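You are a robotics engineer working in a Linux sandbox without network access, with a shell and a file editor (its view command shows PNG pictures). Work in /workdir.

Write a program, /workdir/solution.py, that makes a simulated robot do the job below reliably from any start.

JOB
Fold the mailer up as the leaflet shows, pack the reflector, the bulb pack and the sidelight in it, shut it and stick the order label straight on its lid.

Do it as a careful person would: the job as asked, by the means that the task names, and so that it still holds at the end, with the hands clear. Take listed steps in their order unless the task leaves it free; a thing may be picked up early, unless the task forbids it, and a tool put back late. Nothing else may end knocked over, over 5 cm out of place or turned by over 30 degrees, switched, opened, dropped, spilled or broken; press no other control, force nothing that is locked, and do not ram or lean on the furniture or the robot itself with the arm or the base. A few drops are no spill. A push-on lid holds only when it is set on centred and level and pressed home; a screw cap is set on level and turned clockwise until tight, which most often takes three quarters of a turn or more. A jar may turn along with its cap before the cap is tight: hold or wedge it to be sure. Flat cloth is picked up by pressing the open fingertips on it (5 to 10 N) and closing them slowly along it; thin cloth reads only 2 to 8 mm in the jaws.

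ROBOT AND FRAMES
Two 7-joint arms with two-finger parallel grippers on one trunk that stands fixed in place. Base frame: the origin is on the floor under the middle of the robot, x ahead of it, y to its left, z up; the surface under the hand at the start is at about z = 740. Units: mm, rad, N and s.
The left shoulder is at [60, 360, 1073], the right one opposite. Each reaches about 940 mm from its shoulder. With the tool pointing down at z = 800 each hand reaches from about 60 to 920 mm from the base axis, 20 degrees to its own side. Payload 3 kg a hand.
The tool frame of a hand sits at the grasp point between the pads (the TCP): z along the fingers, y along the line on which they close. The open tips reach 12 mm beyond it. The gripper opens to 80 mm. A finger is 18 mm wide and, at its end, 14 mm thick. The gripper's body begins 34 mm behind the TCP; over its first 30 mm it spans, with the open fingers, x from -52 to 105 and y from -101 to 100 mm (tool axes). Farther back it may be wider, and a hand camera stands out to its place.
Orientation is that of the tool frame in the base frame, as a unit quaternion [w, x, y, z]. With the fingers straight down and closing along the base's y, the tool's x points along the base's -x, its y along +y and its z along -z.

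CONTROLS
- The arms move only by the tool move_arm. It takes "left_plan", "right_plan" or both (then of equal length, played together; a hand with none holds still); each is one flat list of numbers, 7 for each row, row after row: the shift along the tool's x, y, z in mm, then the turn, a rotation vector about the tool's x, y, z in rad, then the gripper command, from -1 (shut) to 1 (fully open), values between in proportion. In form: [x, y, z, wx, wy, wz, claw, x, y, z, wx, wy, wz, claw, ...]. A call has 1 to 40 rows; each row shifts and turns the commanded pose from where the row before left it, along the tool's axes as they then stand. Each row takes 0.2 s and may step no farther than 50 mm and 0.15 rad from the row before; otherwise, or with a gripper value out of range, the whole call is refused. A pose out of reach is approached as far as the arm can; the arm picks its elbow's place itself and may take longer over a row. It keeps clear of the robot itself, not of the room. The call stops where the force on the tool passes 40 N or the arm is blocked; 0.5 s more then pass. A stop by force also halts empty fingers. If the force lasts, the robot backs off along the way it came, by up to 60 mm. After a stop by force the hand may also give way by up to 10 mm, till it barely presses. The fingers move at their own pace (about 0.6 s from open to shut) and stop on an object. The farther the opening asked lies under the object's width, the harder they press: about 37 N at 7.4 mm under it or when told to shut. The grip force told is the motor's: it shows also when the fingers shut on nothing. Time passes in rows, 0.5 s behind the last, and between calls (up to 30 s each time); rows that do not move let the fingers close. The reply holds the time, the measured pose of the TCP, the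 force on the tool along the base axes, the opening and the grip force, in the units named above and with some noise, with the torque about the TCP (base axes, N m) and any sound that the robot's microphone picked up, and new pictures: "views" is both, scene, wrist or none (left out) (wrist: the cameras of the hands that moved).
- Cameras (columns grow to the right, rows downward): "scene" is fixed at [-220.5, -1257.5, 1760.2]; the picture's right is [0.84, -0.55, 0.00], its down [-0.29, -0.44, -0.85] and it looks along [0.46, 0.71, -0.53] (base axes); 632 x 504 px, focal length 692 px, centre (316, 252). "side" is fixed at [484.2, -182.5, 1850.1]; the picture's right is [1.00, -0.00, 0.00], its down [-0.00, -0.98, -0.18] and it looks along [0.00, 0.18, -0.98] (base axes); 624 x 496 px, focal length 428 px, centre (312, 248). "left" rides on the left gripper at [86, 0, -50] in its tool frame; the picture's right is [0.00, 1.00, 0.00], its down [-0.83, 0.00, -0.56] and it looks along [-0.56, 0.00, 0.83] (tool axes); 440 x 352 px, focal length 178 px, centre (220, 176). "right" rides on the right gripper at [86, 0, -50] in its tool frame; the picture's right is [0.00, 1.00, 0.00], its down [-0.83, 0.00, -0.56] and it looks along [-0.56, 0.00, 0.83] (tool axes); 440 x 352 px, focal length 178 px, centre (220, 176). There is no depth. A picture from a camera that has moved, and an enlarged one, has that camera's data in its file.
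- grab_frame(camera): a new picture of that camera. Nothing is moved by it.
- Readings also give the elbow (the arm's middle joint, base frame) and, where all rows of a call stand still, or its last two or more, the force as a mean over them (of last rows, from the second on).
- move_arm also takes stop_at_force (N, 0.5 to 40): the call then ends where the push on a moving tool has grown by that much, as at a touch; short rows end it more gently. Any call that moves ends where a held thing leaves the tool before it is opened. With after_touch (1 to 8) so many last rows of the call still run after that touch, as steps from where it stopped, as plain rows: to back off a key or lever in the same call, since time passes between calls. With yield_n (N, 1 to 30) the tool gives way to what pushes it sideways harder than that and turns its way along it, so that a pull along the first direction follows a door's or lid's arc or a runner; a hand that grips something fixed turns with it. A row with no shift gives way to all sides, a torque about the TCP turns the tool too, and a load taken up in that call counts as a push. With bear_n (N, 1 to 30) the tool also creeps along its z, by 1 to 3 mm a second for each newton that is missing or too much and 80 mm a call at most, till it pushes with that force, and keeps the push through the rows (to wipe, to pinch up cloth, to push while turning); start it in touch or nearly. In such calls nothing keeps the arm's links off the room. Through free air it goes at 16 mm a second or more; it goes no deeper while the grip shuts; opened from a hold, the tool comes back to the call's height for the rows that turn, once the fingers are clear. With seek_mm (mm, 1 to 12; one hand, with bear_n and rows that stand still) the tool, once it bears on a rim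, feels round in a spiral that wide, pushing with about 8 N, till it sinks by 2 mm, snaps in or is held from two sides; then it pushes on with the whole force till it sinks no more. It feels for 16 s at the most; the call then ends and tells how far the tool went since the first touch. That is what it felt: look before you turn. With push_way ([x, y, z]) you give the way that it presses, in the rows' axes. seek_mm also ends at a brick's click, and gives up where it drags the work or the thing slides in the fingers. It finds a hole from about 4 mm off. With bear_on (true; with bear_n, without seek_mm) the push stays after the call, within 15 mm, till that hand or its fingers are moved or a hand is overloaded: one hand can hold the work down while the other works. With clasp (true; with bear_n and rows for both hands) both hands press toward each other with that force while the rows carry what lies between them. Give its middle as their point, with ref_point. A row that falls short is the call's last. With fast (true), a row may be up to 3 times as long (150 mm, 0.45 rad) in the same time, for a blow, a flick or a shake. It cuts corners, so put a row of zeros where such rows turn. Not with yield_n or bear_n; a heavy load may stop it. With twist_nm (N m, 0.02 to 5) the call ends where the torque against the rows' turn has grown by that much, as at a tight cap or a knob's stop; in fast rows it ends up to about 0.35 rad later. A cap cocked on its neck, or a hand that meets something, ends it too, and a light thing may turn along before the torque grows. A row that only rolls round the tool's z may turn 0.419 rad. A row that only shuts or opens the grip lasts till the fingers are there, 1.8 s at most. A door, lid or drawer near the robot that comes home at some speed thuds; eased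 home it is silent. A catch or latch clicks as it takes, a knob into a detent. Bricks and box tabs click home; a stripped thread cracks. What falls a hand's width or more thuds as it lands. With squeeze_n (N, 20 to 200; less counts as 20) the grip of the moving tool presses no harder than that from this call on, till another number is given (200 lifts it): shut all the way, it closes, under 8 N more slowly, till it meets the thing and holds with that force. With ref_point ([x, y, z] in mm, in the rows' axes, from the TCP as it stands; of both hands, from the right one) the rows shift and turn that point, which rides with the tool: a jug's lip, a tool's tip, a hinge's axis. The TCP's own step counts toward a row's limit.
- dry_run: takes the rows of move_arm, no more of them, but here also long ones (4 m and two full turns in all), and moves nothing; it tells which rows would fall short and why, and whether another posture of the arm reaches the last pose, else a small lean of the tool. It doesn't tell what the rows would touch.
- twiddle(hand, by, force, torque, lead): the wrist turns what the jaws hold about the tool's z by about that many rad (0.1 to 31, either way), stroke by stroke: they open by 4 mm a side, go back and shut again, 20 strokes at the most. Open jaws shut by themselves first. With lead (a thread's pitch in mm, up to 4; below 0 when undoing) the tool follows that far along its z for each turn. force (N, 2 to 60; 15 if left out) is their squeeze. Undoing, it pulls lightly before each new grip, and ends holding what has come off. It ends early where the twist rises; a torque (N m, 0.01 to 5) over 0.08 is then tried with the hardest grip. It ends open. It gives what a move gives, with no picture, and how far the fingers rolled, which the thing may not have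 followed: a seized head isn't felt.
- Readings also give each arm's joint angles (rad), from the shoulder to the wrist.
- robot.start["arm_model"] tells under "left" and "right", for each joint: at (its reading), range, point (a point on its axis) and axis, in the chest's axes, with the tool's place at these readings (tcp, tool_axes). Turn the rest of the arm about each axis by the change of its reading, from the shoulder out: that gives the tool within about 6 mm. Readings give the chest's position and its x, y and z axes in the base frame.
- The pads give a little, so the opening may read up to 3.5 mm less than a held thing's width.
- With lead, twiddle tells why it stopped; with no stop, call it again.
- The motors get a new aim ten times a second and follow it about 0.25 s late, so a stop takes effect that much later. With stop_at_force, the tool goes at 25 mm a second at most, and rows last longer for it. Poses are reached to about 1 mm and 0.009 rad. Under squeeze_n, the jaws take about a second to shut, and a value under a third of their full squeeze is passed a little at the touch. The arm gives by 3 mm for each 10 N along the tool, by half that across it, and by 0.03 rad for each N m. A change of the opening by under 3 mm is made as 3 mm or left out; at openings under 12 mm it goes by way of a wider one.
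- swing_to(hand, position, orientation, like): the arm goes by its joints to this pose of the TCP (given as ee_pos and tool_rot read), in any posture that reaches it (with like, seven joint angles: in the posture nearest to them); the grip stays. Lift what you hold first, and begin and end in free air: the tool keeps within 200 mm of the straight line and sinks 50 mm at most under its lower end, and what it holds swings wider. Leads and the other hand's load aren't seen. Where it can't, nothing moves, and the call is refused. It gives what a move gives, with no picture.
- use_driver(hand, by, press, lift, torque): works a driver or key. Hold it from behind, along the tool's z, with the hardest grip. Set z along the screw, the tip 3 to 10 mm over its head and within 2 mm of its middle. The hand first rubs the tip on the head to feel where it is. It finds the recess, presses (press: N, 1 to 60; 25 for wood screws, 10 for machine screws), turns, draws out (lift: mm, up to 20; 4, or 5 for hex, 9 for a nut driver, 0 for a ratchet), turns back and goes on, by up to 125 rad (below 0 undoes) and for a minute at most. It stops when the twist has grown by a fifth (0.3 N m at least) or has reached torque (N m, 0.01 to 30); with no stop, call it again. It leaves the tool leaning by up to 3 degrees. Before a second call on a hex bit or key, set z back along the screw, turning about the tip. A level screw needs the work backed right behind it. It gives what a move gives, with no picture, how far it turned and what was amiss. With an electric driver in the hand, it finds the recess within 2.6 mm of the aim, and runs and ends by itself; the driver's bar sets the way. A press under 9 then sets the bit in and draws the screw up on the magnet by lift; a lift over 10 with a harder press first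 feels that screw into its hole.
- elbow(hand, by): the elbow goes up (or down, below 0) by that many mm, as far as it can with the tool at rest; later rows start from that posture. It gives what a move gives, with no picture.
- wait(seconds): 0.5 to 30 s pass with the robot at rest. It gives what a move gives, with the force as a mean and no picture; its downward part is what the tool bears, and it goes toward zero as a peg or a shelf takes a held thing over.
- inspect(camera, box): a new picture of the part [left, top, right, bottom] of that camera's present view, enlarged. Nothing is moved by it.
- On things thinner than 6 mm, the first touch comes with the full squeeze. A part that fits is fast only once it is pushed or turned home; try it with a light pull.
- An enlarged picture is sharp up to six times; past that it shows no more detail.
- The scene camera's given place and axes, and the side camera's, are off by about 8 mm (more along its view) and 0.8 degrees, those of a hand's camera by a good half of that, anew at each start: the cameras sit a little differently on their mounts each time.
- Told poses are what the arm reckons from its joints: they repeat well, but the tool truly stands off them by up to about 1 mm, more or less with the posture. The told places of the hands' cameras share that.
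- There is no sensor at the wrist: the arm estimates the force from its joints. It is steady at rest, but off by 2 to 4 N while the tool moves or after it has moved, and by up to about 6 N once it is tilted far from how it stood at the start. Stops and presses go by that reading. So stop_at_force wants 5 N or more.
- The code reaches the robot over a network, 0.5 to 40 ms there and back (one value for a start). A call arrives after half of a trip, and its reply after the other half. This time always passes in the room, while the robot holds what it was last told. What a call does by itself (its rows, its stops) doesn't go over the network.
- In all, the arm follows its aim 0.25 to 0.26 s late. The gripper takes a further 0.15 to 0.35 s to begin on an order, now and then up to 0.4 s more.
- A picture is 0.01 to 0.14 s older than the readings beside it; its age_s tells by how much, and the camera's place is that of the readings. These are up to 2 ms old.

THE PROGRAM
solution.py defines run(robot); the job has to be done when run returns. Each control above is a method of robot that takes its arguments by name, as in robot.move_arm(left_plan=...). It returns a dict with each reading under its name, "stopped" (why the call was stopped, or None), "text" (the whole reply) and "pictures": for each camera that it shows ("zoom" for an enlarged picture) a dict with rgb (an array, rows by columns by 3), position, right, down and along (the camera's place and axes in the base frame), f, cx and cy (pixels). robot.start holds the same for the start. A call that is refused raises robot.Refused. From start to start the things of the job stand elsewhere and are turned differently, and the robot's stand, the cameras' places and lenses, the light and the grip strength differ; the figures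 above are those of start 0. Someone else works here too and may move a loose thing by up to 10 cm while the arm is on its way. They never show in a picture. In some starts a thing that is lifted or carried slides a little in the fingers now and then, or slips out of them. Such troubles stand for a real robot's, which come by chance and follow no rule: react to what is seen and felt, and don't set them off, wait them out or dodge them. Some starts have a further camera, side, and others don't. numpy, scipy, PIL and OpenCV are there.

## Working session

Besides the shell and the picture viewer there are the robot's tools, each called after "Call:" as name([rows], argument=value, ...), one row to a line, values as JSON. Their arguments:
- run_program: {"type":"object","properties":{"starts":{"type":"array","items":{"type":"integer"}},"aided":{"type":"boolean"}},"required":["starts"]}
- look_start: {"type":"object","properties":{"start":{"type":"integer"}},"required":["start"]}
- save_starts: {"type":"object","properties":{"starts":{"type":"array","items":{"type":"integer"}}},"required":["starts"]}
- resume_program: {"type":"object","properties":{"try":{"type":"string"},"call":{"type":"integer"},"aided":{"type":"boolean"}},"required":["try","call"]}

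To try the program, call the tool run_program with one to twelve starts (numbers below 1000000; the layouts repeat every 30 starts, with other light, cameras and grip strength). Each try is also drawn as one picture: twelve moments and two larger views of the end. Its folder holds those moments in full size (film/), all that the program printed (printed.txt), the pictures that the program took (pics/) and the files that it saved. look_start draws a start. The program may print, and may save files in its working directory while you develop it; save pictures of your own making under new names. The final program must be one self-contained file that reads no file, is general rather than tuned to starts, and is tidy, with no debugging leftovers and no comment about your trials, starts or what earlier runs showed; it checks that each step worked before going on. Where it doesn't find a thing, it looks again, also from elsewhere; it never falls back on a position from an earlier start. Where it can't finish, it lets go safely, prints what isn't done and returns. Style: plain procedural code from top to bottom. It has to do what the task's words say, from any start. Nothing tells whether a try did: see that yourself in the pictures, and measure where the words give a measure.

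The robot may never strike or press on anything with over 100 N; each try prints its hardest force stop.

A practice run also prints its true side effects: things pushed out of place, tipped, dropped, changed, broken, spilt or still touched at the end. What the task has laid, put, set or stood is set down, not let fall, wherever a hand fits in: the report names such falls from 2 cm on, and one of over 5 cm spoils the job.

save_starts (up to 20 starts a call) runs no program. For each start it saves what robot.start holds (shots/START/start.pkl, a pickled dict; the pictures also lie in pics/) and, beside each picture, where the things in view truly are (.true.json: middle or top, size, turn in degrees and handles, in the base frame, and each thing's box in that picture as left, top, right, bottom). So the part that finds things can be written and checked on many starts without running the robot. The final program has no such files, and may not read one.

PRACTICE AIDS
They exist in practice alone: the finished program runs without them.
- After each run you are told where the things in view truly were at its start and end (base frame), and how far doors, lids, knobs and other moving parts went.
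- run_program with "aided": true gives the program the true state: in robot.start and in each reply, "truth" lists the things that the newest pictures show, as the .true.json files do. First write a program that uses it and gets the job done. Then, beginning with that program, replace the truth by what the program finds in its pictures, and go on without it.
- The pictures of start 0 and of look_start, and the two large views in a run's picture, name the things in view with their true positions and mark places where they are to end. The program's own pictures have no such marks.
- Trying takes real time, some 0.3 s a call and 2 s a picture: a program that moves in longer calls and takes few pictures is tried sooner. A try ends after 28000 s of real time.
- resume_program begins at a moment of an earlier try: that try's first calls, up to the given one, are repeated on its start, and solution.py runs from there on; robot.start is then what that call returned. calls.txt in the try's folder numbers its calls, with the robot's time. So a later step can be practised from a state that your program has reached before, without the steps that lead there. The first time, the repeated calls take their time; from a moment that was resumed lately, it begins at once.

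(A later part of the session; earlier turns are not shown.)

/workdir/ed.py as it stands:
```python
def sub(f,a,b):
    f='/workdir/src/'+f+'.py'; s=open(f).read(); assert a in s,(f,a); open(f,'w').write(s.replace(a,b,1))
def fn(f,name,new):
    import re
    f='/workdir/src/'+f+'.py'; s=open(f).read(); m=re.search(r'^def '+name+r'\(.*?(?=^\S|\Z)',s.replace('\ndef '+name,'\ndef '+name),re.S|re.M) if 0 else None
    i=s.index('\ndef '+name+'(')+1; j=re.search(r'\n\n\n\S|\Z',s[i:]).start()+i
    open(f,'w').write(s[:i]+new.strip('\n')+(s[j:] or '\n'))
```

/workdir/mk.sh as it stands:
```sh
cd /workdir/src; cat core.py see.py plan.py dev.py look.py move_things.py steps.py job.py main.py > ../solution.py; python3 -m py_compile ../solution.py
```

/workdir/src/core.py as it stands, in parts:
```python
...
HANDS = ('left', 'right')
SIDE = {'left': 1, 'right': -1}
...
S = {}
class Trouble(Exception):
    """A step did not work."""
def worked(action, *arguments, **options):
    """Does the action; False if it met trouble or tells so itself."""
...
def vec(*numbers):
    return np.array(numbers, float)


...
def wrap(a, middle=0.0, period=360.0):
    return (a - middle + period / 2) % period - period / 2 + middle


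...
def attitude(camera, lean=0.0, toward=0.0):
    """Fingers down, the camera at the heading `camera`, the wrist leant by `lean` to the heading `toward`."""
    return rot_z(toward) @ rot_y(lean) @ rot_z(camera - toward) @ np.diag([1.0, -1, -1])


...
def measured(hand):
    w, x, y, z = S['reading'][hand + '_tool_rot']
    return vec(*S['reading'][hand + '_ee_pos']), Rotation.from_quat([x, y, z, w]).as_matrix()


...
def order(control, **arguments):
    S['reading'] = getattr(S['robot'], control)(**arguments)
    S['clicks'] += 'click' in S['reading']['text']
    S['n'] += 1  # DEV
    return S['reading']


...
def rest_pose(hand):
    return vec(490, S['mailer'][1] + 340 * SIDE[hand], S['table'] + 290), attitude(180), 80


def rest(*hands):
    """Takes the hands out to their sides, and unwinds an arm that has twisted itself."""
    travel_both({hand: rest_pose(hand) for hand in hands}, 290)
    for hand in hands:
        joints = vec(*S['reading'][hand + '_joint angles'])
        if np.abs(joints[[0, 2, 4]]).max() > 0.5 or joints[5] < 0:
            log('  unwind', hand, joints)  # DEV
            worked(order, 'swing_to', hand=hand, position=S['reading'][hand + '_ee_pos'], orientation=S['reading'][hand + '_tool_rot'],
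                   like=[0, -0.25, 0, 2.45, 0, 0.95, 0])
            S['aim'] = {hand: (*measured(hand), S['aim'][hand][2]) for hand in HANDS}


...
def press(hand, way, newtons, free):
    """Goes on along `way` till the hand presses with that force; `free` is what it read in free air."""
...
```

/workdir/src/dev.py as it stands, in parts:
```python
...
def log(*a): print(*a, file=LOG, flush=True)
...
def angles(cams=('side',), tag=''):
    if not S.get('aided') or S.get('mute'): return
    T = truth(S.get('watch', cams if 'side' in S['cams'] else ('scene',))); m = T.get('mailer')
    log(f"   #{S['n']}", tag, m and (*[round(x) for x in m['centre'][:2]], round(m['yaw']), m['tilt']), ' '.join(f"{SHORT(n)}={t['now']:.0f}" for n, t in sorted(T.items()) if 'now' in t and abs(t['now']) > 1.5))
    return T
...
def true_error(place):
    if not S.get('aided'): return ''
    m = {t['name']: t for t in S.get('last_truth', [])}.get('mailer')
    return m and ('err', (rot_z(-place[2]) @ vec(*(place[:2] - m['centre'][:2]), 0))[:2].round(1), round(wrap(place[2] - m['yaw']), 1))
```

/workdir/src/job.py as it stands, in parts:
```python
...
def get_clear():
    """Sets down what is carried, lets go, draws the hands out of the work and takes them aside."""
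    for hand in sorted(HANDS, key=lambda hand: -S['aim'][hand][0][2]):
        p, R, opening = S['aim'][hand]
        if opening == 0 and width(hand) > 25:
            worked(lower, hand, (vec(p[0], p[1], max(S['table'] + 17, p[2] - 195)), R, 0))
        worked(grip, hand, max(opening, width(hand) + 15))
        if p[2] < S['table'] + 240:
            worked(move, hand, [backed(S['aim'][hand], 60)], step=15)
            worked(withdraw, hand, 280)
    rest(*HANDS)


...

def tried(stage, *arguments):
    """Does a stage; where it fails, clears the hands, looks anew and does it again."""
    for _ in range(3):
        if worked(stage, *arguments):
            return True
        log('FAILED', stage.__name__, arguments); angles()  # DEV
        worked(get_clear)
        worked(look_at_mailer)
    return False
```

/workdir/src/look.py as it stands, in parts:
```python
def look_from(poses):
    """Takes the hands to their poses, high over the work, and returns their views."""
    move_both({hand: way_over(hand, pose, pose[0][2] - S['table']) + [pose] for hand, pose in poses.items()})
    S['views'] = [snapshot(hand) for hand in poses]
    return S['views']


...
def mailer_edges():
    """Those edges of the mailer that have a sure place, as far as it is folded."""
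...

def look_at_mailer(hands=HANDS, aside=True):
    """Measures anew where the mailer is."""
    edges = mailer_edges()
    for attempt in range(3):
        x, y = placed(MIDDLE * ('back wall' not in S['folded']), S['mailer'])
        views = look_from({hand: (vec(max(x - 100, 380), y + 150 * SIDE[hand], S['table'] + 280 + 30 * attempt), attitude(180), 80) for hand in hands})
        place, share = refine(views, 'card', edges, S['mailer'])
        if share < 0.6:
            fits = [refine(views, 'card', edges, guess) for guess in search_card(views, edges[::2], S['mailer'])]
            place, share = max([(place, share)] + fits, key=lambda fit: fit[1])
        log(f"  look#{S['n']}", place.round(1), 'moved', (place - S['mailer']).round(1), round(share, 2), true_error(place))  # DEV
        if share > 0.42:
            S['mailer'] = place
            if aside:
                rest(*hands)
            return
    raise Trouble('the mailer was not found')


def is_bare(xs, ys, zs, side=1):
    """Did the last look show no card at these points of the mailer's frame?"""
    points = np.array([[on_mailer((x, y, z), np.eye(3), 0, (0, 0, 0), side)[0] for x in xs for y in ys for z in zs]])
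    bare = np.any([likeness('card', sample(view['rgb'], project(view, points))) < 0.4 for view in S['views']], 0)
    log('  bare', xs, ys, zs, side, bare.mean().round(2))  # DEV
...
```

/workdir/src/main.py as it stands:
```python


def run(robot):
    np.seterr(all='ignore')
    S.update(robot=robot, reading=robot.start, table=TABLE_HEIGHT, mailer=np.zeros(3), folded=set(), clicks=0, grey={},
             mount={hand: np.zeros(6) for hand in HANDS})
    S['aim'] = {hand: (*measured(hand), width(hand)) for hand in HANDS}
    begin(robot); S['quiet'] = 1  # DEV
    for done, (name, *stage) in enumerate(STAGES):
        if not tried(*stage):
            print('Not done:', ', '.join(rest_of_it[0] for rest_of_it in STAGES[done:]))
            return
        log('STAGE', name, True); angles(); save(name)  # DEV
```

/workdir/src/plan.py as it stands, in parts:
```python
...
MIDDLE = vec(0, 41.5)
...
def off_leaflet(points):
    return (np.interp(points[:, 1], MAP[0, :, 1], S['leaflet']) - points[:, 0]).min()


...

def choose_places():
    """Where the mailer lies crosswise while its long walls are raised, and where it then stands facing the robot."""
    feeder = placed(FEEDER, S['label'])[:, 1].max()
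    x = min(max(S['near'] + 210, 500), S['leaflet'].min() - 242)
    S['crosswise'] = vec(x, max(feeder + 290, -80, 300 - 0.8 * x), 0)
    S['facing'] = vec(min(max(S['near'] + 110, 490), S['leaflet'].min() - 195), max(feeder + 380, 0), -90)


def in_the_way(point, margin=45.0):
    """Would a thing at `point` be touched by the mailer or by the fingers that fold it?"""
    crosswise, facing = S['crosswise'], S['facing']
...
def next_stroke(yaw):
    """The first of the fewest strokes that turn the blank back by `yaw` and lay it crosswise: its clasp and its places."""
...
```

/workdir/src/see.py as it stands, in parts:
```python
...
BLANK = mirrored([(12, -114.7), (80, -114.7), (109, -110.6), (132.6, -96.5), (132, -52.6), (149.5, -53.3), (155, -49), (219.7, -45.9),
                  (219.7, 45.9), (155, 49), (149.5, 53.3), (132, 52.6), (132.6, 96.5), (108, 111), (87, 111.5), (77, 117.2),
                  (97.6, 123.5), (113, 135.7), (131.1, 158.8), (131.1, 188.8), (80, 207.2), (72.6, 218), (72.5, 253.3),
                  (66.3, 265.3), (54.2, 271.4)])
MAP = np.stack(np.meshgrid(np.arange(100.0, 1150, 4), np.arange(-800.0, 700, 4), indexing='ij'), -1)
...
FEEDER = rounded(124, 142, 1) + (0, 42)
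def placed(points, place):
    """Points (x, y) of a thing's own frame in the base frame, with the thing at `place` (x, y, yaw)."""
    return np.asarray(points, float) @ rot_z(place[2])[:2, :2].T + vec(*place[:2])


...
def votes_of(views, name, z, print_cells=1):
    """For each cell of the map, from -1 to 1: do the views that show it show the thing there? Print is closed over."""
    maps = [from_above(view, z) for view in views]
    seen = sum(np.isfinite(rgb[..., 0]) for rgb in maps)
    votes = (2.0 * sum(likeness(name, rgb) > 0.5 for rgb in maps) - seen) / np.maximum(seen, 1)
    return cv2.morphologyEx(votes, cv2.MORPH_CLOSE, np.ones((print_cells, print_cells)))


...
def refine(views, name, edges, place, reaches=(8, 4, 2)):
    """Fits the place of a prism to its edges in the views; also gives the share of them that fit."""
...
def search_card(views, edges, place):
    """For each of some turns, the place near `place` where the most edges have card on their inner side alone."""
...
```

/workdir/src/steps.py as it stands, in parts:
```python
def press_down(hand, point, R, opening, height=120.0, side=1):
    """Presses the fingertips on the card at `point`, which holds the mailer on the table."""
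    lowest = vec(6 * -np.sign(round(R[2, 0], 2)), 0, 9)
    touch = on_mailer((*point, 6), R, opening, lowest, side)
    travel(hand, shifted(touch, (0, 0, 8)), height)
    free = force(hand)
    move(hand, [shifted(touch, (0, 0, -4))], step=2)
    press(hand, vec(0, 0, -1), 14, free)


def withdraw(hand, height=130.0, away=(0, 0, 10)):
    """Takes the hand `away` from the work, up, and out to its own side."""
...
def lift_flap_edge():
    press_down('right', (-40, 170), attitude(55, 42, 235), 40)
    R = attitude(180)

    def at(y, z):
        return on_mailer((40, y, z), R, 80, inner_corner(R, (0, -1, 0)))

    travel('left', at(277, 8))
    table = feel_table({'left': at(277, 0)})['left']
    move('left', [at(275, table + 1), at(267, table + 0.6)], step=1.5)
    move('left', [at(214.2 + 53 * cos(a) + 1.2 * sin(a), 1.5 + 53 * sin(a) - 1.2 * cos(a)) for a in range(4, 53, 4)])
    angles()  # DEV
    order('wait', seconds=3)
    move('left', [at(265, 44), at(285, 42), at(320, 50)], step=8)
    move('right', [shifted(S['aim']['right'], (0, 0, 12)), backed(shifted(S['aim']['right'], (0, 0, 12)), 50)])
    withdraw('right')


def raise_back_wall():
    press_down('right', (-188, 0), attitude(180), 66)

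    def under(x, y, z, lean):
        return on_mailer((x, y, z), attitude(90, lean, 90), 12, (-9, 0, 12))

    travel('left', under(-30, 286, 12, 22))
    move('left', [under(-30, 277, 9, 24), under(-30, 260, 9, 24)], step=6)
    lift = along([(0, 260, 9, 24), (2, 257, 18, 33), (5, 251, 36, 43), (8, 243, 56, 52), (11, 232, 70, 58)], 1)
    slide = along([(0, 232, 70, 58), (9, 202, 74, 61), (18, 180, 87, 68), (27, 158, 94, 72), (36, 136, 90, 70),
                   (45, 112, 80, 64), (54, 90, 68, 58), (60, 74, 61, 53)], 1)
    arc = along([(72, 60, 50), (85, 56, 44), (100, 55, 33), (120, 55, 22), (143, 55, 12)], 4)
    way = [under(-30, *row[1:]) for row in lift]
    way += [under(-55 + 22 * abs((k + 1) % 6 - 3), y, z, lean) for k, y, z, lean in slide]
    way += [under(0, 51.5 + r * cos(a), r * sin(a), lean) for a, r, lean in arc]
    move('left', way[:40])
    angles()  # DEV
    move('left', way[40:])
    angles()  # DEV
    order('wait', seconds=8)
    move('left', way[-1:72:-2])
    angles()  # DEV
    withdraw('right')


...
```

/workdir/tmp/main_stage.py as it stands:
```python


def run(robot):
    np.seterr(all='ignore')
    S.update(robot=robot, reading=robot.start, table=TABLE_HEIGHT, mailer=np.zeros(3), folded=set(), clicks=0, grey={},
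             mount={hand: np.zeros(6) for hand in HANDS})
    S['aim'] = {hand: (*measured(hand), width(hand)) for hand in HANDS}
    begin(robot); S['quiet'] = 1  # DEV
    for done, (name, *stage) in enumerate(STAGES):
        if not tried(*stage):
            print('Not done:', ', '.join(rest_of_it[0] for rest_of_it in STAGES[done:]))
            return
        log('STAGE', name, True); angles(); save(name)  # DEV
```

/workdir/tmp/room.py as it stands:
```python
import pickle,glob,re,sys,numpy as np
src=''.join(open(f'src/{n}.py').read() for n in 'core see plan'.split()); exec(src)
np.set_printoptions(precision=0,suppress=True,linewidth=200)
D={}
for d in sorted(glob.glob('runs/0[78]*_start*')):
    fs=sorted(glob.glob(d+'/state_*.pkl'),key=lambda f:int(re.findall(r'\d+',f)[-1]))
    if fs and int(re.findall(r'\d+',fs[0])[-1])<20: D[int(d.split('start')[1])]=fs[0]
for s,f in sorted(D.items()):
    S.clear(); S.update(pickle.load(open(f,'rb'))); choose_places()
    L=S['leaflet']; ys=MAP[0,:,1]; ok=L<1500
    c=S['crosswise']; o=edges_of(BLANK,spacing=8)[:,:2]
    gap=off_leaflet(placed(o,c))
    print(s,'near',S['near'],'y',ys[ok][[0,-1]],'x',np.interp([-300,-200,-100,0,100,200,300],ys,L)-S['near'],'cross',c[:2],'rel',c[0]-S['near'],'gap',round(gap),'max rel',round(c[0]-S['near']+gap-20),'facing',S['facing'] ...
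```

```bash
cd /workdir; python3 - <<'E'
from ed import *
fn('plan','choose_places','''
def choose_places():
    """Where the mailer lies crosswise while its long walls are raised, and where it then stands facing the robot."""
    feeder, leaflet = placed(FEEDER, S['label'])[:, 1].max(), S['leaflet'].min()
    for x in max(S['near'] + 210, min(500, leaflet - 242)) - np.arange(0, 150, 3):
        S['crosswise'] = vec(x, max(feeder + 290, -80, 300 - 0.8 * x), 0)
        if off_leaflet(placed(BLANK, S['crosswise'])) > 18:
            break
    S['facing'] = vec(min(max(S['near'] + 110, 490), leaflet - 195), max(feeder + 380, 0), -90)
''')
sub('steps',"""    press(hand, vec(0, 0, -1), 14, free)
""","""    press(hand, vec(0, 0, -1), 14, free)
    if measured(hand)[0][2] < touch[0][2] - 8:
        raise Trouble('the card gives way under the fingers')
""")
sub('steps',"press_down('right', (-40, 170), attitude(55, 42, 235), 40)","press_down('right', (20, 160), attitude(270, 22, 270), 66)")
sub('steps',"""    press_down('right', (-188, 0), attitude(180), 66)
""","""    inward = np.clip(S['near'] + 198 - S['mailer'][0], 0, 35)
    press_down('right', (inward - 188, 0), attitude(180, 0.8 * inward, 180), 66)
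""")
fn('core','rest','''
def unwind(hand):
    """Swings an arm that is high in free air to its rest, into an untwisted posture."""
    p, R, _ = rest_pose(hand)
    if measured(hand)[0][2] < S['table'] + 220:
        raise Trouble('the hand is too low to swing')
    quaternion = np.roll(Rotation.from_matrix(R).as_quat(), 1)
    order('swing_to', hand=hand, position=p.tolist(), orientation=quaternion.tolist(), like=[0, -0.25, 0, 2.45, 0, 0.95, 0])
    S['aim'] = {either: (*measured(either), S['aim'][either][2]) for either in HANDS}


def rest(*hands):
    """Takes the hands out to their sides."""
    arrived = worked(travel_both, {hand: rest_pose(hand) for hand in hands}, 290)
    for hand in hands:
        joints = vec(*S['reading'][hand + '_joint angles'])
        if not arrived:
            unwind(hand)
        elif np.abs(joints[[0, 2, 4]]).max() > 0.5 or joints[5] < 0:
            log('  unwind', hand, joints)  # DEV
            worked(unwind, hand)
''')
sub('job',"""            worked(withdraw, hand, 280)
""","""        worked(withdraw, hand, 280)
""")
fn('job','tried','''
def tried(stage, *arguments):
    """Does a stage; where it fails, clears the hands, looks anew and does it again."""
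    for _ in range(3):
        if worked(stage, *arguments):
            return True
        log('FAILED', stage.__name__, arguments); angles()  # DEV
        if not (any(worked(get_clear) for _ in range(2)) and worked(look_at_mailer)):
            break
    return False
''')
fn('look','look_at_mailer','''
def look_at_mailer(hands=HANDS, aside=True):
    """Measures anew where the mailer is; if it isn't near its last place, looks from over the card that shows."""
    edges, guess = mailer_edges(), vec(*S['mailer'])
    for height in (280, 310, 340):
        x, y = placed(MIDDLE * ('back wall' not in S['folded']), guess)
        views = look_from({hand: (vec(max(x - 100, 380), y + 150 * SIDE[hand], S['table'] + height), attitude(180), 80) for hand in hands})
        place, share = refine(views, 'card', edges, guess)
        if share < 0.6:
            fits = [refine(views, 'card', edges, start) for start in search_card(views, edges[::2], guess)]
            place, share = max([(place, share)] + fits, key=lambda fit: fit[1])
        log(f"  look#{S['n']}", place.round(1), 'moved', (place - S['mailer']).round(1), round(share, 2), true_error(place))  # DEV
        if share > 0.42:
            S['mailer'] = place
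            if aside:
                rest(*hands)
            return
        card = MAP[(votes_of(views, 'card', 20) > 0) & (MAP[..., 0] < S['leaflet'])]
        if len(card) > 300:
            guess[:2] = np.median(card, 0) - (45, 0)
    rest(*hands)
    raise Trouble('the mailer was not found')
''')
sub('job',"""def tried(""","""def tried(""")
sub('core',"S['aim'] = {hand: (*measured(hand), S['aim'][hand][2]) for hand in HANDS}","XX") if 0 else None
E
grep -n "leaflet'\]" src/*.py | grep -v "min()" | cut -c1-150
cat >> tmp/room.py <<'E'
    S['mailer'][2]=yaw=wrap(S['mailer'][2]); n=0
    for n in range(9):
        yaw=S['mailer'][2]
        if abs(yaw)<4 and np.abs(S['mailer'][:2]-S['crosswise'][:2]).max()<8: break
        st=next_stroke(yaw) or next_stroke(yaw-360*np.sign(yaw))
        if not st: n='none'; break
        S['mailer']=st[1][-1]
    print('   strokes',n)
E
python3 tmp/room.py | cut -c1-10,95-
```

```text
src/look.py:28:        S['leaflet'] = find_leaflet(views)
src/look.py:69:        card = MAP[(votes_of(views, 'card', 20) > 0) & (MAP[..., 0] < S['leaflet'])]
12 near 30rel 192.0 gap 23 max rel 195 facing [186.   0.]
   strokes
13 near 40rel 210.0 gap 26 max rel 216 facing [110.   0.]
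   strokes
15 near 25rel 238.0 gap 26 max rel 244 facing [238.  38.]
   strokes
16 near 20rel 238.0 gap 42 max rel 260 facing [285.   0.]
   strokes
17 near 25rel 210.0 gap 54 max rel 244 facing [238. 126.]
   strokes
18 near 30rel 189.0 gap 19 max rel 188 facing [190.   2.]
   strokes
19 near 25rel 244.0 gap 36 max rel 260 facing [234. 112.]
   strokes
```

```bash
cd /workdir; python3 tmp/room.py | grep strokes | tr '\n' ' '; cp tmp/main_stage.py src/main.py; sh mk.sh; python3 -c "import solution"
```

```text
   strokes 2    strokes 3    strokes 2    strokes 2    strokes 2    strokes 2    strokes 2 
```

Call:
run_program(starts=[12,18,19,35,44,47], aided=true)

```text
start 12: the program ran to its end; ended at 795 s after 430 calls; force stops 0; side effects: none; picture: runs/085_start12/film.png
truly, at the start (base frame, mm): mailer middle [507.0, 13.0, 741.0], turned 124.0 degrees; reflector middle [366.0, 320.0, 748.0], turned -39.0 degrees; mailer inside top [504.0, 10.0, 743.0], turned 124.0 degrees; bulb pack middle [612.0, 308.0, 748.0], turned 22.0 degrees; sidelight middle [506.0, 276.0, 748.0], turned 109.0 degrees; order label middle [361.0, -458.0, 816.0], turned -97.0 degrees; mailer left outer wall middle [575.0, -86.0, 741.0], turned to -0.0 degrees (shut 90.0, open 0.0); mailer left wall top middle [595.0, -115.0, 741.0], turned to -0.0 degrees (shut 90.0, open 0.0); mailer left inner wall middle [614.0, -143.0, 741.0], turned to -0.0 degrees (shut 90.0, open 0.0); mailer left back ear middle [501.0, -122.0, 741.0], turned to 0.0 degrees (shut 90.0, open 0.0); mailer left front ear middle [635.0, -30.0, 741.0], turned to -0.0 degrees (shut 90.0, open 0.0); mailer back wall middle [438.0, -34.0, 741.0], turned to -0.0 degrees (shut 90.0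, open 0.0); mailer left lid wing middle [428.0, -163.0, 741.0], turned to 0.0 degrees (shut 90.0, open 0.0); mailer front wall middle [575.0, 59.0, 741.0], turned to 0.0 degrees (shut 90.0, open 0.0); mailer right front ear middle [514.0, 148.0, 741.0], turned to -0.0 degrees (shut 90.0, open 0.0); mailer right inner wall middle [401.0, 169.0, 741.0], turned to -0.0 degrees (shut 90.0, open 0.0)
truly, at the end (base frame, mm): mailer middle [498.0, 7.0, 741.0], turned -89.0 degrees; order label middle [499.0, -14.0, 804.0], turned -87.0 degrees; label feeder middle [414.0, -465.0, 777.0], turned -97.0 degrees; mailer left wall top middle [496.0, 92.0, 804.0], turned to 94.6 degrees (shut 90.0, open 0.0); mailer right wall top middle [499.0, -78.0, 804.0], turned to 92.3 degrees (shut 90.0, open 0.0); mailer left outer wall middle [496.0, 96.0, 773.0], turned to 89.6 degrees (shut 90.0, open 0.0); mailer right outer wall middle [499.0, -81.0, 773.0], turned to 89.6 degrees (shut 90.0, open 0.0); mailer right lid wing middle [500.0, -70.0, 779.0], turned to 89.0 degrees (shut 90.0, open 0.0); mailer left lid wing middle [498.0, 83.0, 779.0], turned to 92.3 degrees (shut 90.0, open 0.0); mailer left inner wall middle [496.0, 89.0, 773.0], turned to 84.7 degrees (shut 90.0, open 0.0); mailer right inner wall middle [499.0, -74.0, 774.0], turned to 87.0 degrees (shut 90.0, open 0.0); mailer lid middle [498.0, 7.0, 802.0], turned to 91.5 degrees (shut 90.0, open 0.0); mailer front wall middle [446.0, 7.0, 773.0], turned to 89.3 degrees (shut 90.0, open 0.0); mailer back wall middle [548.0, 8.0, 773.0], turned to 91.1 degrees (shut 90.0, open 0.0)
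truly, parts that move: mailer left outer wall turns from 90 (shut) to 0 (open) degrees: -0 at the start, -0 to 90.5 on the way, 89.6 at the end; mailer left wall top turns from 90 (shut) to 0 (open) degrees: -0 at the start, -0.3 to 97.7 on the way, 94.6 at the end; mailer left inner wall turns from 90 (shut) to 0 (open) degrees: -0 at the start, -0 to 110.7 on the way, 84.7 at the end; mailer left back ear turns from 90 (shut) to 0 (open) degrees: 0 at the start, -8.3 to 136.6 on the way, 89.5 at the end; mailer left front ear turns from 90 (shut) to 0 (open) degrees: -0 at the start, -21.8 to 156.7 on the way, 89.4 at the end; mailer back wall turns from 90 (shut) to 0 (open) degrees: -0 at the start, -0 to 140.2 on the way, 91.1 at the end; mailer left lid wing turns from 90 (shut) to 0 (open) degrees: 0 at the start, -0.3 to 155.1 on the way, 92.3 at the end; mailer front wall turns from 90 (shut) to 0 (open) degrees: 0 at the start, 0 to 144.3 on the way, 89.3 at the end

start 18: the program ran to its end; ended at 852 s after 454 calls; force stops 1, the hardest at 40 N; side effects: none; picture: runs/085_start18/film.png
truly, at the start (base frame, mm): mailer middle [429.0, -202.0, 741.0], turned -112.0 degrees; reflector middle [427.0, 118.0, 748.0], turned -20.0 degrees; mailer inside top [433.0, -204.0, 743.0], turned -112.0 degrees; bulb pack middle [483.0, 233.0, 748.0], turned -99.0 degrees; sidelight middle [592.0, 110.0, 748.0], turned -41.0 degrees; order label middle [542.0, -474.0, 816.0], turned -70.0 degrees; mailer right back ear middle [465.0, -332.0, 741.0], turned to 0.0 degrees (shut 90.0, open 0.0); mailer right outer wall middle [384.0, -314.0, 741.0], turned to -0.0 degrees (shut 90.0, open 0.0); mailer right wall top middle [372.0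, -346.0, 741.0], turned to -0.0 degrees (shut 90.0, open 0.0); mailer right lid wing middle [544.0, -356.0, 741.0], turned to 0.0 degrees (shut 90.0, open 0.0); mailer back wall middle [506.0, -233.0, 741.0], turned to -0.0 degrees (shut 90.0, open 0.0); mailer right inner wall middle [359.0, -378.0, 741.0], turned to -0.0 degrees (shut 90.0, open 0.0); mailer lid middle [582.0, -264.0, 741.0], turned to -0.0 degrees (shut 90.0, open 0.0); label feeder middle [592.0, -455.0, 777.0], turned -70.0 degrees; mailer right front ear middle [313.0, -272.0, 741.0], turned to -0.0 degrees (shut 90.0, open 0.0); mailer front wall middle [352.0, -172.0, 741.0], turned to 0.0 degrees (shut 90.0, open 0.0)
truly, at the end (base frame, mm): order label middle [492.0, -19.0, 804.0], turned -88.0 degrees; label feeder middle [592.0, -455.0, 777.0], turned -70.0 degrees; mailer left wall top middle [491.0, 88.0, 804.0], turned to 94.7 degrees (shut 90.0, open 0.0); mailer right wall top middle [491.0, -83.0, 805.0], turned to 89.4 degrees (shut 90.0, open 0.0); mailer left outer wall middle [491.0, 91.0, 773.0], turned to 89.6 degrees (shut 90.0, open 0.0); mailer right outer wall middle [491.0, -86.0, 773.0], turned to 89.6 degrees (shut 90.0, open 0.0); mailer left lid wing middle [493.0, 78.0, 779.0], turned to 93.0 degrees (shut 90.0, open 0.0); mailer left inner wall middle [491.0, 84.0, 773.0], turned to 84.6 degrees (shut 90.0, open 0.0); mailer right lid wing middle [492.0, -75.0, 779.0], turned to 89.1 degrees (shut 90.0, open 0.0); mailer right inner wall middle [491.0, -79.0, 774.0], turned to 89.9 degrees (shut 90.0, open 0.0); mailer lid middle [491.0, 3.0, 802.0], turned to 91.5 degrees (shut 90.0, open 0.0); mailer back wall middle [542.0, 3.0, 773.0], turned to 91.1 degrees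 (shut 90.0, open 0.0); mailer front wall middle [439.0, 3.0, 773.0], turned to 89.3 degrees (shut 90.0, open 0.0)
truly, parts that move: mailer right back ear turns from 90 (shut) to 0 (open) degrees: 0 at the start, -1.4 to 138.8 on the way, 89.4 at the end; mailer right outer wall turns from 90 (shut) to 0 (open) degrees: -0 at the start, -0 to 90.4 on the way, 89.6 at the end; mailer right wall top turns from 90 (shut) to 0 (open) degrees: -0 at the start, -0 to 98.3 on the way, 89.4 at the end; mailer right lid wing turns from 90 (shut) to 0 (open) degrees: 0 at the start, -1.5 to 149.3 on the way, 89.1 at the end; mailer back wall turns from 90 (shut) to 0 (open) degrees: -0 at the start, -0 to 135.4 on the way, 91.1 at the end; mailer right inner wall turns from 90 (shut) to 0 (open) degrees: -0 at the start, -0 to 114.9 on the way, 89.9 at the end; mailer lid turns from 90 (shut) to 0 (open) degrees: -0 at the start, -0 to 91.5 on the way, 91.5 at the end; mailer right front ear turns from 90 (shut) to 0 (open) degrees: -0 at the start, -24.1 to 155.7 on the way, 89.4 at the end
move_both: the arm met something

start 19: the program ran to its end; ended at 825 s after 445 calls; force stops 0; side effects: none; picture: runs/085_start19/film.png
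truly, at the start (base frame, mm): mailer middle [407.0, -74.0, 741.0], turned -70.0 degrees; reflector middle [372.0, 265.0, 748.0], turned -122.0 degrees; mailer inside top [411.0, -73.0, 743.0], turned -70.0 degrees; bulb pack middle [559.0, 163.0, 748.0], turned 118.0 degrees; sidelight middle [461.0, 371.0, 748.0], turned 71.0 degrees; order label middle [567.0, -335.0, 816.0], turned -122.0 degrees; mailer right back ear middle [520.0, -147.0, 741.0], turned to 0.0 degrees (shut 90.0, open 0.0); mailer right outer wall middle [448.0, -187.0, 741.0], turned to -0.0 degrees (shut 90.0, open 0.0); mailer right wall top middle [460.0, -220.0, 741.0], turned to -0.0 degrees (shut 90.0, open 0.0); mailer right inner wall middle [471.0, -252.0, 741.0], turned to -0.0 degrees (shut 90.0, open 0.0); mailer right lid wing middle [596.0, -112.0, 741.0], turned to 0.0 degrees (shut 90.0, open 0.0); mailer back wall middle [485.0, -46.0, 741.0], turned to -0.0 degrees (shut 90.0, open 0.0); mailer right front ear middle [367.0, -203.0, 741.0], turned to -0.0 degrees (shut 90.0, open 0.0); label feeder middle [613.0, -363.0, 777.0], turned -122.0 degrees; mailer lid middle [562.0, -18.0, 741.0], turned to -0.0 degrees (shut 90.0, open 0.0); mailer front wall middle [329.0, -102.0, 741.0], turned to 0.0 degrees (shut 90.0, open 0.0)
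truly, at the end (base frame, mm): order label middle [502.0, 94.0, 804.0], turned -90.0 degrees; label feeder middle [613.0, -363.0, 777.0], turned -122.0 degrees; mailer left wall top middle [501.0, 201.0, 804.0], turned to 94.8 degrees (shut 90.0, open 0.0); mailer right wall top middle [497.0, 31.0, 804.0], turned to 94.7 degrees (shut 90.0, open 0.0); mailer left outer wall middle [502.0, 204.0, 773.0], turned to 89.6 degrees (shut 90.0, open 0.0); mailer right outer wall middle [497.0, 27.0, 773.0], turned to 89.6 degrees (shut 90.0, open 0.0); mailer right lid wing middle [499.0, 39.0, 779.0], turned to 89.1 degrees (shut 90.0, open 0.0); mailer left lid wing middle [503.0, 192.0, 779.0], turned to 92.6 degrees (shut 90.0, open 0.0); mailer left inner wall middle [501.0, 197.0, 773.0], turned to 84.5 degrees (shut 90.0, open 0.0); mailer right inner wall middle [497.0, 35.0, 773.0], turned to 84.6 degrees (shut 90.0, open 0.0); mailer lid middle [500.0, 116.0, 802.0], turned to 91.5 degrees (shut 90.0, open 0.0); mailer front wall middle [447.0, 117.0, 773.0], turned to 89.3 degrees (shut 90.0, open 0.0); mailer back wall middle [550.0, 115.0, 773.0], turned to 91.1 degrees (shut 90.0, open 0.0)
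truly, parts that move: mailer right back ear turns from 90 (shut) to 0 (open) degrees: 0 at the start, -7.4 to 139 on the way, 89.5 at the end; mailer right outer wall turns from 90 (shut) to 0 (open) degrees: -0 at the start, -0 to 90.4 on the way, 89.6 at the end; mailer right wall top turns from 90 (shut) to 0 (open) degrees: -0 at the start, -0 to 98.2 on the way, 94.7 at the end; mailer right inner wall turns from 90 (shut) to 0 (open) degrees: -0 at the start, -0 to 119.3 on the way, 84.6 at the end; mailer right lid wing turns from 90 (shut) to 0 (open) degrees: 0 at the start, 0 to 150.1 on the way, 89.1 at the end; mailer back wall turns from 90 (shut) to 0 (open) degrees: -0 at the start, -0 to 139.8 on the way, 91.1 at the end; mailer right front ear turns from 90 (shut) to 0 (open) degrees: -0 at the start, -20.1 to 153.6 on the way, 89.4 at the end; mailer lid turns from 90 (shut) to 0 (open) degrees: -0 at the start, -3.7 to 91.5 on the way, 91.5 at the end

start 35: the program ran to its end; ended at 262 s after 152 calls; force stops 0; side effects: none; picture: runs/085_start35/film.png
truly, at the start (base frame, mm): mailer middle [736.0, -32.0, 741.0], turned 77.0 degrees; reflector middle [559.0, 216.0, 748.0], turned -66.0 degrees; mailer inside top [732.0, -31.0, 743.0], turned 77.0 degrees; bulb pack middle [654.0, 229.0, 748.0], turned -29.0 degrees; sidelight middle [648.0, 339.0, 748.0], turned -18.0 degrees; order label middle [519.0, -300.0, 816.0], turned -99.0 degrees; label feeder middle [573.0, -308.0, 777.0], turned -99.0 degrees; mailer left back ear middle [632.0, -119.0, 741.0], turned to 0.0 degrees (shut 90.0, open 0.0); mailer left lid wing middle [553.0, -93.0, 741.0], turned to 0.0 degrees (shut 90.0, open 0.0); mailer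 left inner wall middle [694.0, -216.0, 741.0], turned to -0.0 degrees (shut 90.0, open 0.0); mailer left wall top middle [701.0, -183.0, 741.0], turned to -0.0 degrees (shut 90.0, open 0.0); mailer left outer wall middle [709.0, -149.0, 741.0], turned to -0.0 degrees (shut 90.0, open 0.0); mailer back wall middle [655.0, -13.0, 741.0], turned to -0.0 degrees (shut 90.0, open 0.0); mailer lid middle [576.0, 5.0, 741.0], turned to -0.0 degrees (shut 90.0, open 0.0); mailer left front ear middle [791.0, -155.0, 741.0], turned to -0.0 degrees (shut 90.0, open 0.0); mailer tuck flap middle [500.0, 22.0, 741.0], turned to -0.0 degrees (shut 90.0, open 0.0)
truly, at the end (base frame, mm): mailer middle [663.0, 56.0, 742.0], turned 0.0 degrees; reflector middle [628.0, 525.0, 748.0], turned -1.0 degrees; mailer inside top [663.0, 60.0, 743.0], turned 0.0 degrees; bulb pack middle [747.0, 510.0, 748.0], turned 0.0 degrees; sidelight middle [806.0, 413.0, 748.0], turned -5.0 degrees; order label middle [519.0, -300.0, 816.0], turned -99.0 degrees; label feeder middle [573.0, -308.0, 777.0], turned -99.0 degrees; mailer left lid wing middle [564.0, 220.0, 742.0], turned to 0.0 degrees (shut 90.0, open 0.0); mailer tuck flap middle [664.0, 298.0, 742.0], turned to -0.1 degrees (shut 90.0, open 0.0); mailer lid middle [664.0, 220.0, 742.0], turned to 0.0 degrees (shut 90.0, open 0.0); mailer left front ear middle [555.0, 1.0, 771.0], turned to -0.8 degrees (shut 90.0, open 0.0); mailer left back ear middle [556.0, 138.0, 742.0], turned to 0.3 degrees (shut 90.0, open 0.0); mailer front wall middle [663.0, 1.0, 773.0], turned to 83.8 degrees (shut 90.0, open 0.0); mailer back wall middle [663.0, 139.0, 742.0], turned to -0.0 degrees (shut 90.0, open 0.0); mailer right lid wing middle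 [764.0, 220.0, 742.0], turned to 0.1 degrees (shut 90.0, open 0.0); mailer left inner wall middle [474.0, 56.0, 742.0], turned to 0.0 degrees (shut 90.0, open 0.0)
truly, parts that move: mailer left back ear turns from 90 (shut) to 0 (open) degrees: 0 at the start, 0 to 0.3 on the way, 0.3 at the end; mailer left lid wing turns from 90 (shut) to 0 (open) degrees: 0 at the start, 0 to 0 on the way, 0 at the end; mailer left inner wall turns from 90 (shut) to 0 (open) degrees: -0 at the start, -0 to -0 on the way, 0 at the end; mailer left wall top turns from 90 (shut) to 0 (open) degrees: -0 at the start, -0 to -0 on the way, 0 at the end; mailer left outer wall turns from 90 (shut) to 0 (open) degrees: -0 at the start, -0 to 0.1 on the way, 0.1 at the end; mailer back wall turns from 90 (shut) to 0 (open) degrees: -0 at the start, -0 to 0.1 on the way, -0 at the end; mailer lid turns from 90 (shut) to 0 (open) degrees: -0 at the start, -0 to 0.2 on the way, 0 at the end; mailer left front ear turns from 90 (shut) to 0 (open) degrees: -0 at the start, -14.7 to 0.1 on the way, -0.8 at the end
back_wall: a pose is out of reach
back_wall: a pose is out of reach
back_wall: a pose is out of reach
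Not done: the back wall, the right ears, the left ears, the left side wall, the right side wall, packing the reflector, packing the bulb pack, packing the sidelight, the left wing, the right wing, shutting the lid, the label

start 44: the program ran to its end; ended at 812 s after 439 calls; force stops 0; side effects: none; picture: runs/085_start44/film.png
truly, at the start (base frame, mm): mailer middle [422.0, -136.0, 741.0], turned 14.0 degrees; reflector middle [491.0, 263.0, 748.0], turned -117.0 degrees; mailer inside top [421.0, -132.0, 743.0], turned 14.0 degrees; bulb pack middle [568.0, 80.0, 748.0], turned 176.0 degrees; sidelight middle [398.0, 197.0, 748.0], turned -158.0 degrees; order label middle [354.0, -568.0, 816.0], turned -75.0 degrees; mailer right front ear middle [545.0, -190.0, 741.0], turned to -0.0 degrees (shut 90.0, open 0.0); mailer front wall middle [441.0, -216.0, 741.0], turned to 0.0 degrees (shut 90.0, open 0.0); leaflet middle [796.0, -127.0, 873.0], turned -95.0 degrees; mailer right outer wall middle [538.0, -108.0, 741.0], turned to -0.0 degrees (shut 90.0, open 0.0); mailer right wall top middle [572.0, -99.0, 741.0], turned to -0.0 degrees (shut 90.0, open 0.0); mailer right inner wall middle [605.0, -91.0, 741.0], turned to -0.0 degrees (shut 90.0, open 0.0); mailer right lid wing middle [480.0, 47.0, 741.0], turned to 0.0 degrees (shut 90.0, open 0.0); mailer left front ear middle [337.0, -241.0, 741.0], turned to -0.0 degrees (shut 90.0, open 0.0); label feeder middle [406.0, -554.0, 777.0], turned -75.0 degrees; mailer right back ear middle [507.0, -31.0, 741.0], turned to 0.0 degrees (shut 90.0, open 0.0)
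truly, at the end (base frame, mm): order label middle [497.0, -18.0, 804.0], turned -85.0 degrees; mailer right wall top middle [497.0, -81.0, 804.0], turned to 94.2 degrees (shut 90.0, open 0.0); mailer left wall top middle [489.0, 89.0, 804.0], turned to 94.3 degrees (shut 90.0, open 0.0); label feeder middle [406.0, -554.0, 777.0], turned -75.0 degrees; mailer right outer wall middle [497.0, -84.0, 773.0], turned to 89.6 degrees (shut 90.0, open 0.0); mailer left outer wall middle [489.0, 92.0, 773.0], turned to 89.6 degrees (shut 90.0, open 0.0); mailer right lid wing middle [498.0, -73.0, 779.0], turned to 89.0 degrees (shut 90.0, open 0.0); mailer left lid wing middle [491.0, 80.0, 779.0], turned to 92.5 degrees (shut 90.0, open 0.0); mailer right inner wall middle [497.0, -77.0, 773.0], turned to 85.2 degrees (shut 90.0, open 0.0); mailer left inner wall middle [489.0, 85.0, 773.0], turned to 85.1 degrees (shut 90.0, open 0.0); mailer lid middle [493.0, 4.0, 802.0], turned to 91.5 degrees (shut 90.0, open 0.0); leaflet middle [796.0, -127.0, 873.0], turned -95.0 degrees; mailer front wall middle [441.0, 2.0, 773.0], turned to 89.5 degrees (shut 90.0, open 0.0); mailer back wall middle [544.0, 6.0, 773.0], turned to 90.9 degrees (shut 90.0, open 0.0)
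truly, parts that move: mailer right front ear turns from 90 (shut) to 0 (open) degrees: -0 at the start, -21.9 to 156.3 on the way, 89.4 at the end; mailer front wall turns from 90 (shut) to 0 (open) degrees: 0 at the start, 0 to 144.3 on the way, 89.5 at the end; mailer right outer wall turns from 90 (shut) to 0 (open) degrees: -0 at the start, -0 to 90.4 on the way, 89.6 at the end; mailer right wall top turns from 90 (shut) to 0 (open) degrees: -0 at the start, -0 to 98.1 on the way, 94.2 at the end; mailer right inner wall turns from 90 (shut) to 0 (open) degrees: -0 at the start, -0 to 118.4 on the way, 85.2 at the end; mailer right lid wing turns from 90 (shut) to 0 (open) degrees: 0 at the start, 0 to 149.8 on the way, 89 at the end; mailer left front ear turns from 90 (shut) to 0 (open) degrees: -0 at the start, -21.9 to 152 on the way, 89.4 at the end; mailer right back ear turns from 90 (shut) to 0 (open) degrees: 0 at the start, -11.2 to 137.3 on the way, 89.4 at the end

start 47: the program ran to its end; ended at 815 s after 443 calls; force stops 0; side effects: none; picture: runs/085_start47/film.png
truly, at the start (base frame, mm): mailer middle [355.0, 33.0, 741.0], turned -78.0 degrees; reflector middle [494.0, 385.0, 748.0], turned -25.0 degrees; mailer inside top [359.0, 34.0, 743.0], turned -78.0 degrees; bulb pack middle [648.0, 320.0, 748.0], turned 54.0 degrees; sidelight middle [544.0, 220.0, 748.0], turned -54.0 degrees; order label middle [474.0, -350.0, 816.0], turned -71.0 degrees; mailer left lid wing middle [495.0, 165.0, 741.0], turned to 0.0 degrees (shut 90.0, open 0.0); label feeder middle [525.0, -332.0, 777.0], turned -71.0 degrees; mailer left back ear middle [412.0, 155.0, 741.0], turned to 0.0 degrees (shut 90.0, open 0.0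); mailer tuck flap middle [592.0, 83.0, 741.0], turned to -0.0 degrees (shut 90.0, open 0.0); mailer right lid wing middle [537.0, -31.0, 741.0], turned to 0.0 degrees (shut 90.0, open 0.0); mailer lid middle [516.0, 67.0, 741.0], turned to -0.0 degrees (shut 90.0, open 0.0); mailer left inner wall middle [315.0, 217.0, 741.0], turned to -0.0 degrees (shut 90.0, open 0.0); leaflet middle [832.0, 0.0, 873.0], turned -103.0 degrees; mailer left wall top middle [323.0, 184.0, 741.0], turned to -0.0 degrees (shut 90.0, open 0.0); mailer right back ear middle [457.0, -55.0, 741.0], turned to 0.0 degrees (shut 90.0, open 0.0)
truly, at the end (base frame, mm): order label middle [497.0, 106.0, 804.0], turned -88.0 degrees; label feeder middle [525.0, -332.0, 777.0], turned -71.0 degrees; mailer left wall top middle [494.0, 213.0, 804.0], turned to 94.9 degrees (shut 90.0, open 0.0); mailer right wall top middle [496.0, 42.0, 804.0], turned to 93.9 degrees (shut 90.0, open 0.0); mailer left outer wall middle [494.0, 216.0, 773.0], turned to 89.6 degrees (shut 90.0, open 0.0); mailer right outer wall middle [496.0, 39.0, 773.0], turned to 89.6 degrees (shut 90.0, open 0.0); mailer left lid wing middle [496.0, 204.0, 779.0], turned to 92.2 degrees (shut 90.0, open 0.0); mailer left inner wall middle [494.0, 209.0, 773.0], turned to 84.5 degrees (shut 90.0, open 0.0); mailer right lid wing middle [497.0, 50.0, 779.0], turned to 89.8 degrees (shut 90.0, open 0.0); mailer right inner wall middle [496.0, 46.0, 773.0], turned to 85.5 degrees (shut 90.0, open 0.0); mailer lid middle [496.0, 128.0, 802.0], turned to 91.5 degrees (shut 90.0, open 0.0); mailer front wall middle [443.0, 127.0, 773.0], turned to 89.4 degrees (shut 90.0, open 0.0); mailer back wall middle [546.0, 128.0, 773.0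], turned to 91.1 degrees (shut 90.0, open 0.0); leaflet middle [832.0, 0.0, 873.0], turned -103.0 degrees
truly, parts that move: mailer left lid wing turns from 90 (shut) to 0 (open) degrees: 0 at the start, -0.1 to 157 on the way, 92.2 at the end; mailer left back ear turns from 90 (shut) to 0 (open) degrees: 0 at the start, -12.1 to 140.7 on the way, 89.5 at the end; mailer tuck flap turns from 90 (shut) to 0 (open) degrees: -0 at the start, -0 to 116.7 on the way, 88.1 at the end; mailer right lid wing turns from 90 (shut) to 0 (open) degrees: 0 at the start, -0.1 to 151 on the way, 89.8 at the end; mailer lid turns from 90 (shut) to 0 (open) degrees: -0 at the start, -1.1 to 91.5 on the way, 91.5 at the end; mailer left inner wall turns from 90 (shut) to 0 (open) degrees: -0 at the start, -0 to 110.4 on the way, 84.5 at the end; mailer left wall top turns from 90 (shut) to 0 (open) degrees: -0 at the start, -0.3 to 98.1 on the way, 94.9 at the end; mailer right back ear turns from 90 (shut) to 0 (open) degrees: 0 at the start, -12.1 to 137.4 on the way, 89.4 at the end
```

```bash
cd /workdir; awk '/SAVE the front wall/{p=1} p{print; n++} n>5{exit}' runs/085_start35/log.txt | cut -c1-330; for s in 12 18 19 44 47; do echo "=== $s"; awk '/SAVE the front wall/{p=1} p{print; n++} /SAVE the back/{exit}' runs/085_start$s/log.txt | grep -v "drift\|unwind\|table\|bare\|SAVE\|STAGE" | cut -c1-110; done; grep -h stopped runs/085_start18/log.txt | cut -c1-200
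```

```text
SAVE the front wall n=113 {'mailer': [663.3, 55.43, -0.19], 'folded': {'front wall'}}
#114 t201 r p 19 166 55 e 0.5 1.0 -10.0 F -1 -1 -3 w66 q 0.6 1.5 0.3 0.4 -0.0 1.0 -1.0  right hand out of reach, approached as far as the arm can: row 17 (row 17: the arm is stretched; short by 11.0 mm and 0.0 rad)
#115 t202 r p 19 165 44 e 1.0 2.1 -31.0 F 0 -0 -3 w66 q 0.6 1.5 0.3 0.5 -0.0 1.0 -1.0  right hand out of reach, approached as far as the arm can: row 1 (row 1: the arm is stretched; short by 32.0 mm and 0.0 rad)
TROUBLE back_wall a pose is out of reach
FAILED back_wall ()
   #116  (663, 56, 0, 0) fw=84
=== 12
#73 t133 r p 21 167 6 e -1.4 -0.6 -4.1 F -2 -2 10 w66 
#74 t133 r p 21 167 6 e -1.4 -0.6 -5.5 F -3 -3 12 w66 
#79 t142 l p 40 323 1 e -0.3 -2.8 0.3 F -1 10 2 w78 
#80 t145 l p 40 305 43 e -0.1 -3.5 -0.3 F 0 10 4 w78 
   #81  (495, -80, 0, 0) tf=48
#87 t161 r p -175 1 3 e -0.1 -0.7 -3.8 F 1 -2 14 w66 
   #91  (493, -82, -1, 13) bw=28 lfe=-9 liw=6 lwt=6 l=10 tf=30
#93 t188 l p 2 19 33 e -1.6 -2.3 -1.6 F -1 9 9 w13 
   #94  (497, -85, -2, 0) bw=139 fw=85 lbe=-3 lfe=-9 rbe=-3
   #97  (497, -85, -2, 0) bw=81 lfe=-9
  look#102 [497.2 -84.3  -1.9] moved [ 2.  -5.3 -1.6] 0.7 ('err', array([0.2, 0.7]), np.float64(0.1))
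   #106  (497, -85, -2, 0) bw=81 fw=85 lfe=-9 rfe=-9 tf=24
=== 18
#98 t183 r p 20 167 7 e 0.3 -0.5 -5.2 F -3 -4 9 w66 
#99 t184 r p 20 167 7 e 0.3 -0.5 -6.4 F -4 -5 11 w66 
#102 t189 l p 40 330 1 e 0.3 0.8 -1.9 F 1 1 5 w80 
#104 t192 l p 39 325 1 e 0.6 -4.3 0.3 F 0 10 1 w78 
#105 t195 l p 40 305 43 e 0.4 -4.0 -0.9 F -2 9 5 w78 
   #106  (489, -80, -1, 0) tf=49
#112 t212 r p -172 -1 4 e 0.1 0.5 -4.4 F -2 -1 11 w66 
   #116  (485, -86, -2, 13) bw=20 lfe=-10 liw=8 low=-3 lwt=8 l=20 tf=26
#118 t238 l p 1 17 33 e -1.1 -0.4 -2.2 F -0 1 5 w12 
   #119  (492, -93, -4, 0) bw=135 fw=86 lfe=-10 l=10
   #122  (492, -93, -4, 0) bw=79 lfe=-10 l=10
  look#127 [490.9 -93.9  -4.4] moved [  2.6 -13.6  -3.7] 0.72 ('err', array([-0. , -0.9]), np.float64(-0.4))
   #131  (491, -93, -4, 0) bw=79 fw=86 l=10 rfe=-10 tf=25
=== 19
#89 t166 r p 21 168 7 e -0.9 -1.0 -5.0 F -4 -4 10 w66 
#90 t167 r p 21 168 6 e -0.9 -1.0 -6.2 F -4 -4 12 w66 
#93 t172 l p 40 330 0 e 0.3 0.2 -1.6 F -1 0 5 w80 
#95 t174 l p 40 324 1 e 0.4 -4.0 0.0 F -2 10 6 w79 
#96 t178 l p 40 304 44 e 0.2 -3.3 -1.5 F -3 8 6 w79 
   #97  (499, 23, -1, 0) tf=50
#103 t194 r p -187 1 3 e -0.9 -0.9 -4.1 F -3 -4 15 w66 
#106 t208 l p -33 160 86 e -0.0 0.3 -0.5 F -6 -2 -0 w12 
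   #107  (497, 20, -2, 12) bw=28 lfe=-8 liw=7 lwt=6 l=10 tf=30
#109 t220 l p 1 18 35 e -1.1 -1.6 -3.4 F -2 5 7 w12 
   #110  (501, 17, -2, 0) bw=138 fw=84 lbe=-3 lfe=-8 rbe=-3
   #113  (501, 17, -2, 0) bw=81 lfe=-8
  look#118 [502.3  16.6  -2.3] moved [ 1.7 -6.  -1.8] 0.68 ('err', array([ 1.3, -0.4]), np.float64(-0.3))
   #121  (501, 17, -2, 0) bw=81 fw=84 lfe=-8 rfe=-8 tf=25
=== 44
#81 t144 r p 21 167 7 e -0.7 -0.4 -5.1 F -2 -3 11 w66 
#82 t145 r p 21 167 7 e -0.7 -0.4 -6.0 F -2 -3 13 w66 
#87 t153 l p 40 324 1 e 0.2 -3.3 -0.3 F -3 10 1 w79 
#88 t156 l p 40 304 44 e -0.0 -2.7 -1.2 F -3 10 4 w79 
   #89  (449, -60, 0, 0) tf=49
#95 t174 r p -188 1 3 e 0.1 -1.2 -3.8 F -1 2 14 w67 
   #99  (447, -63, 0, 13) bw=27 lfe=-9 liw=6 lwt=6 l=11 tf=31
#101 t201 l p 0 19 33 e -0.1 -2.1 -1.8 F -1 7 10 w12 
   #102  (451, -65, -1, 0) bw=139 fw=85 lbe=-4 lfe=-9 rbe=-4
   #105  (451, -65, -1, 0) bw=82 lfe=-9
  look#110 [450.7 -64.9  -1. ] moved [ 2.1 -5.1 -1.3] 0.6 ('err', array([-0.3,  0.1]), np.float64(-0.0))
   #113  (451, -65, -1, 0) bw=82 fw=85 rfe=-9 tf=25
=== 47
#88 t153 r p 20 167 6 e -0.0 -0.3 -4.8 F -3 -2 15 w66 
#91 t158 l p 40 331 0 e 0.1 -0.2 -1.3 F -1 1 6 w80 
#93 t161 l p 39 325 1 e 0.7 -4.0 0.1 F 1 10 2 w78 
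#94 t165 l p 40 305 44 e 0.4 -3.6 -1.0 F 0 10 4 w78 
   #95  (462, 35, -1, 0) tf=49
#101 t181 r p -188 0 3 e 0.2 -0.3 -3.9 F -4 -3 15 w66 
#102 t182 r p -188 0 3 e 0.2 -0.3 -4.6 F -5 -4 18 w66 
   #106  (458, 34, -1, 13) bw=26 lfe=-9 liw=6 lwt=6 l=13 tf=30
#107 t204 l p 0 54 48 e -0.4 -0.9 1.2 F -0 5 0 w12 
#108 t207 l p 0 19 33 e -0.5 -2.9 -2.0 F -2 11 9 w12 
   #109  (463, 31, -2, 0) bw=140 fw=85 lbe=-4 lfe=-9 l=3 rbe=-4
   #112  (463, 31, -2, 0) bw=83 lfe=-9 l=3
  look#117 [462.4  30.5  -1.8] moved [ 0.8 -4.9 -1.3] 0.64 ('err', array([-0.6, -0.5]), np.float64(0.2))
   #121  (463, 31, -2, 0) bw=83 fw=85 l=3 rfe=-9 tf=25
#64 t108 l p -118 331 7 e -21.9 5.4 -0.9 F -1 0 1 w0 stopped in row 13 (right hand): the force on the tool passed its limit at 4
#64 t108 r p 44 -34 7 e 2.3 15.2 -2.3 F -0 1 -3 w10 stopped in row 13 (right hand): the force on the tool passed its limit at 4
#394 t775 l p -83 -9 75 e -1.0 -0.9 -4.1 F 3 -1 4 w44 stopped in row 5 (right hand): the held thing left the tool; the commanded 
#394 t775 r p 11 -27 82 e 0.7 0.1 -3.3 F 1 1 -1 w44 stopped in row 5 (right hand): the held thing left the tool; the commanded 
```

```bash
cd /workdir; python3 - <<'E'
from ed import *
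sub('steps',"press_down('right', (20, 160), attitude(270, 22, 270), 66)","press_down('right', (0, 150), attitude(230, 24, 230), 66)")
E
sh mk.sh
```

```text
(no output)
```

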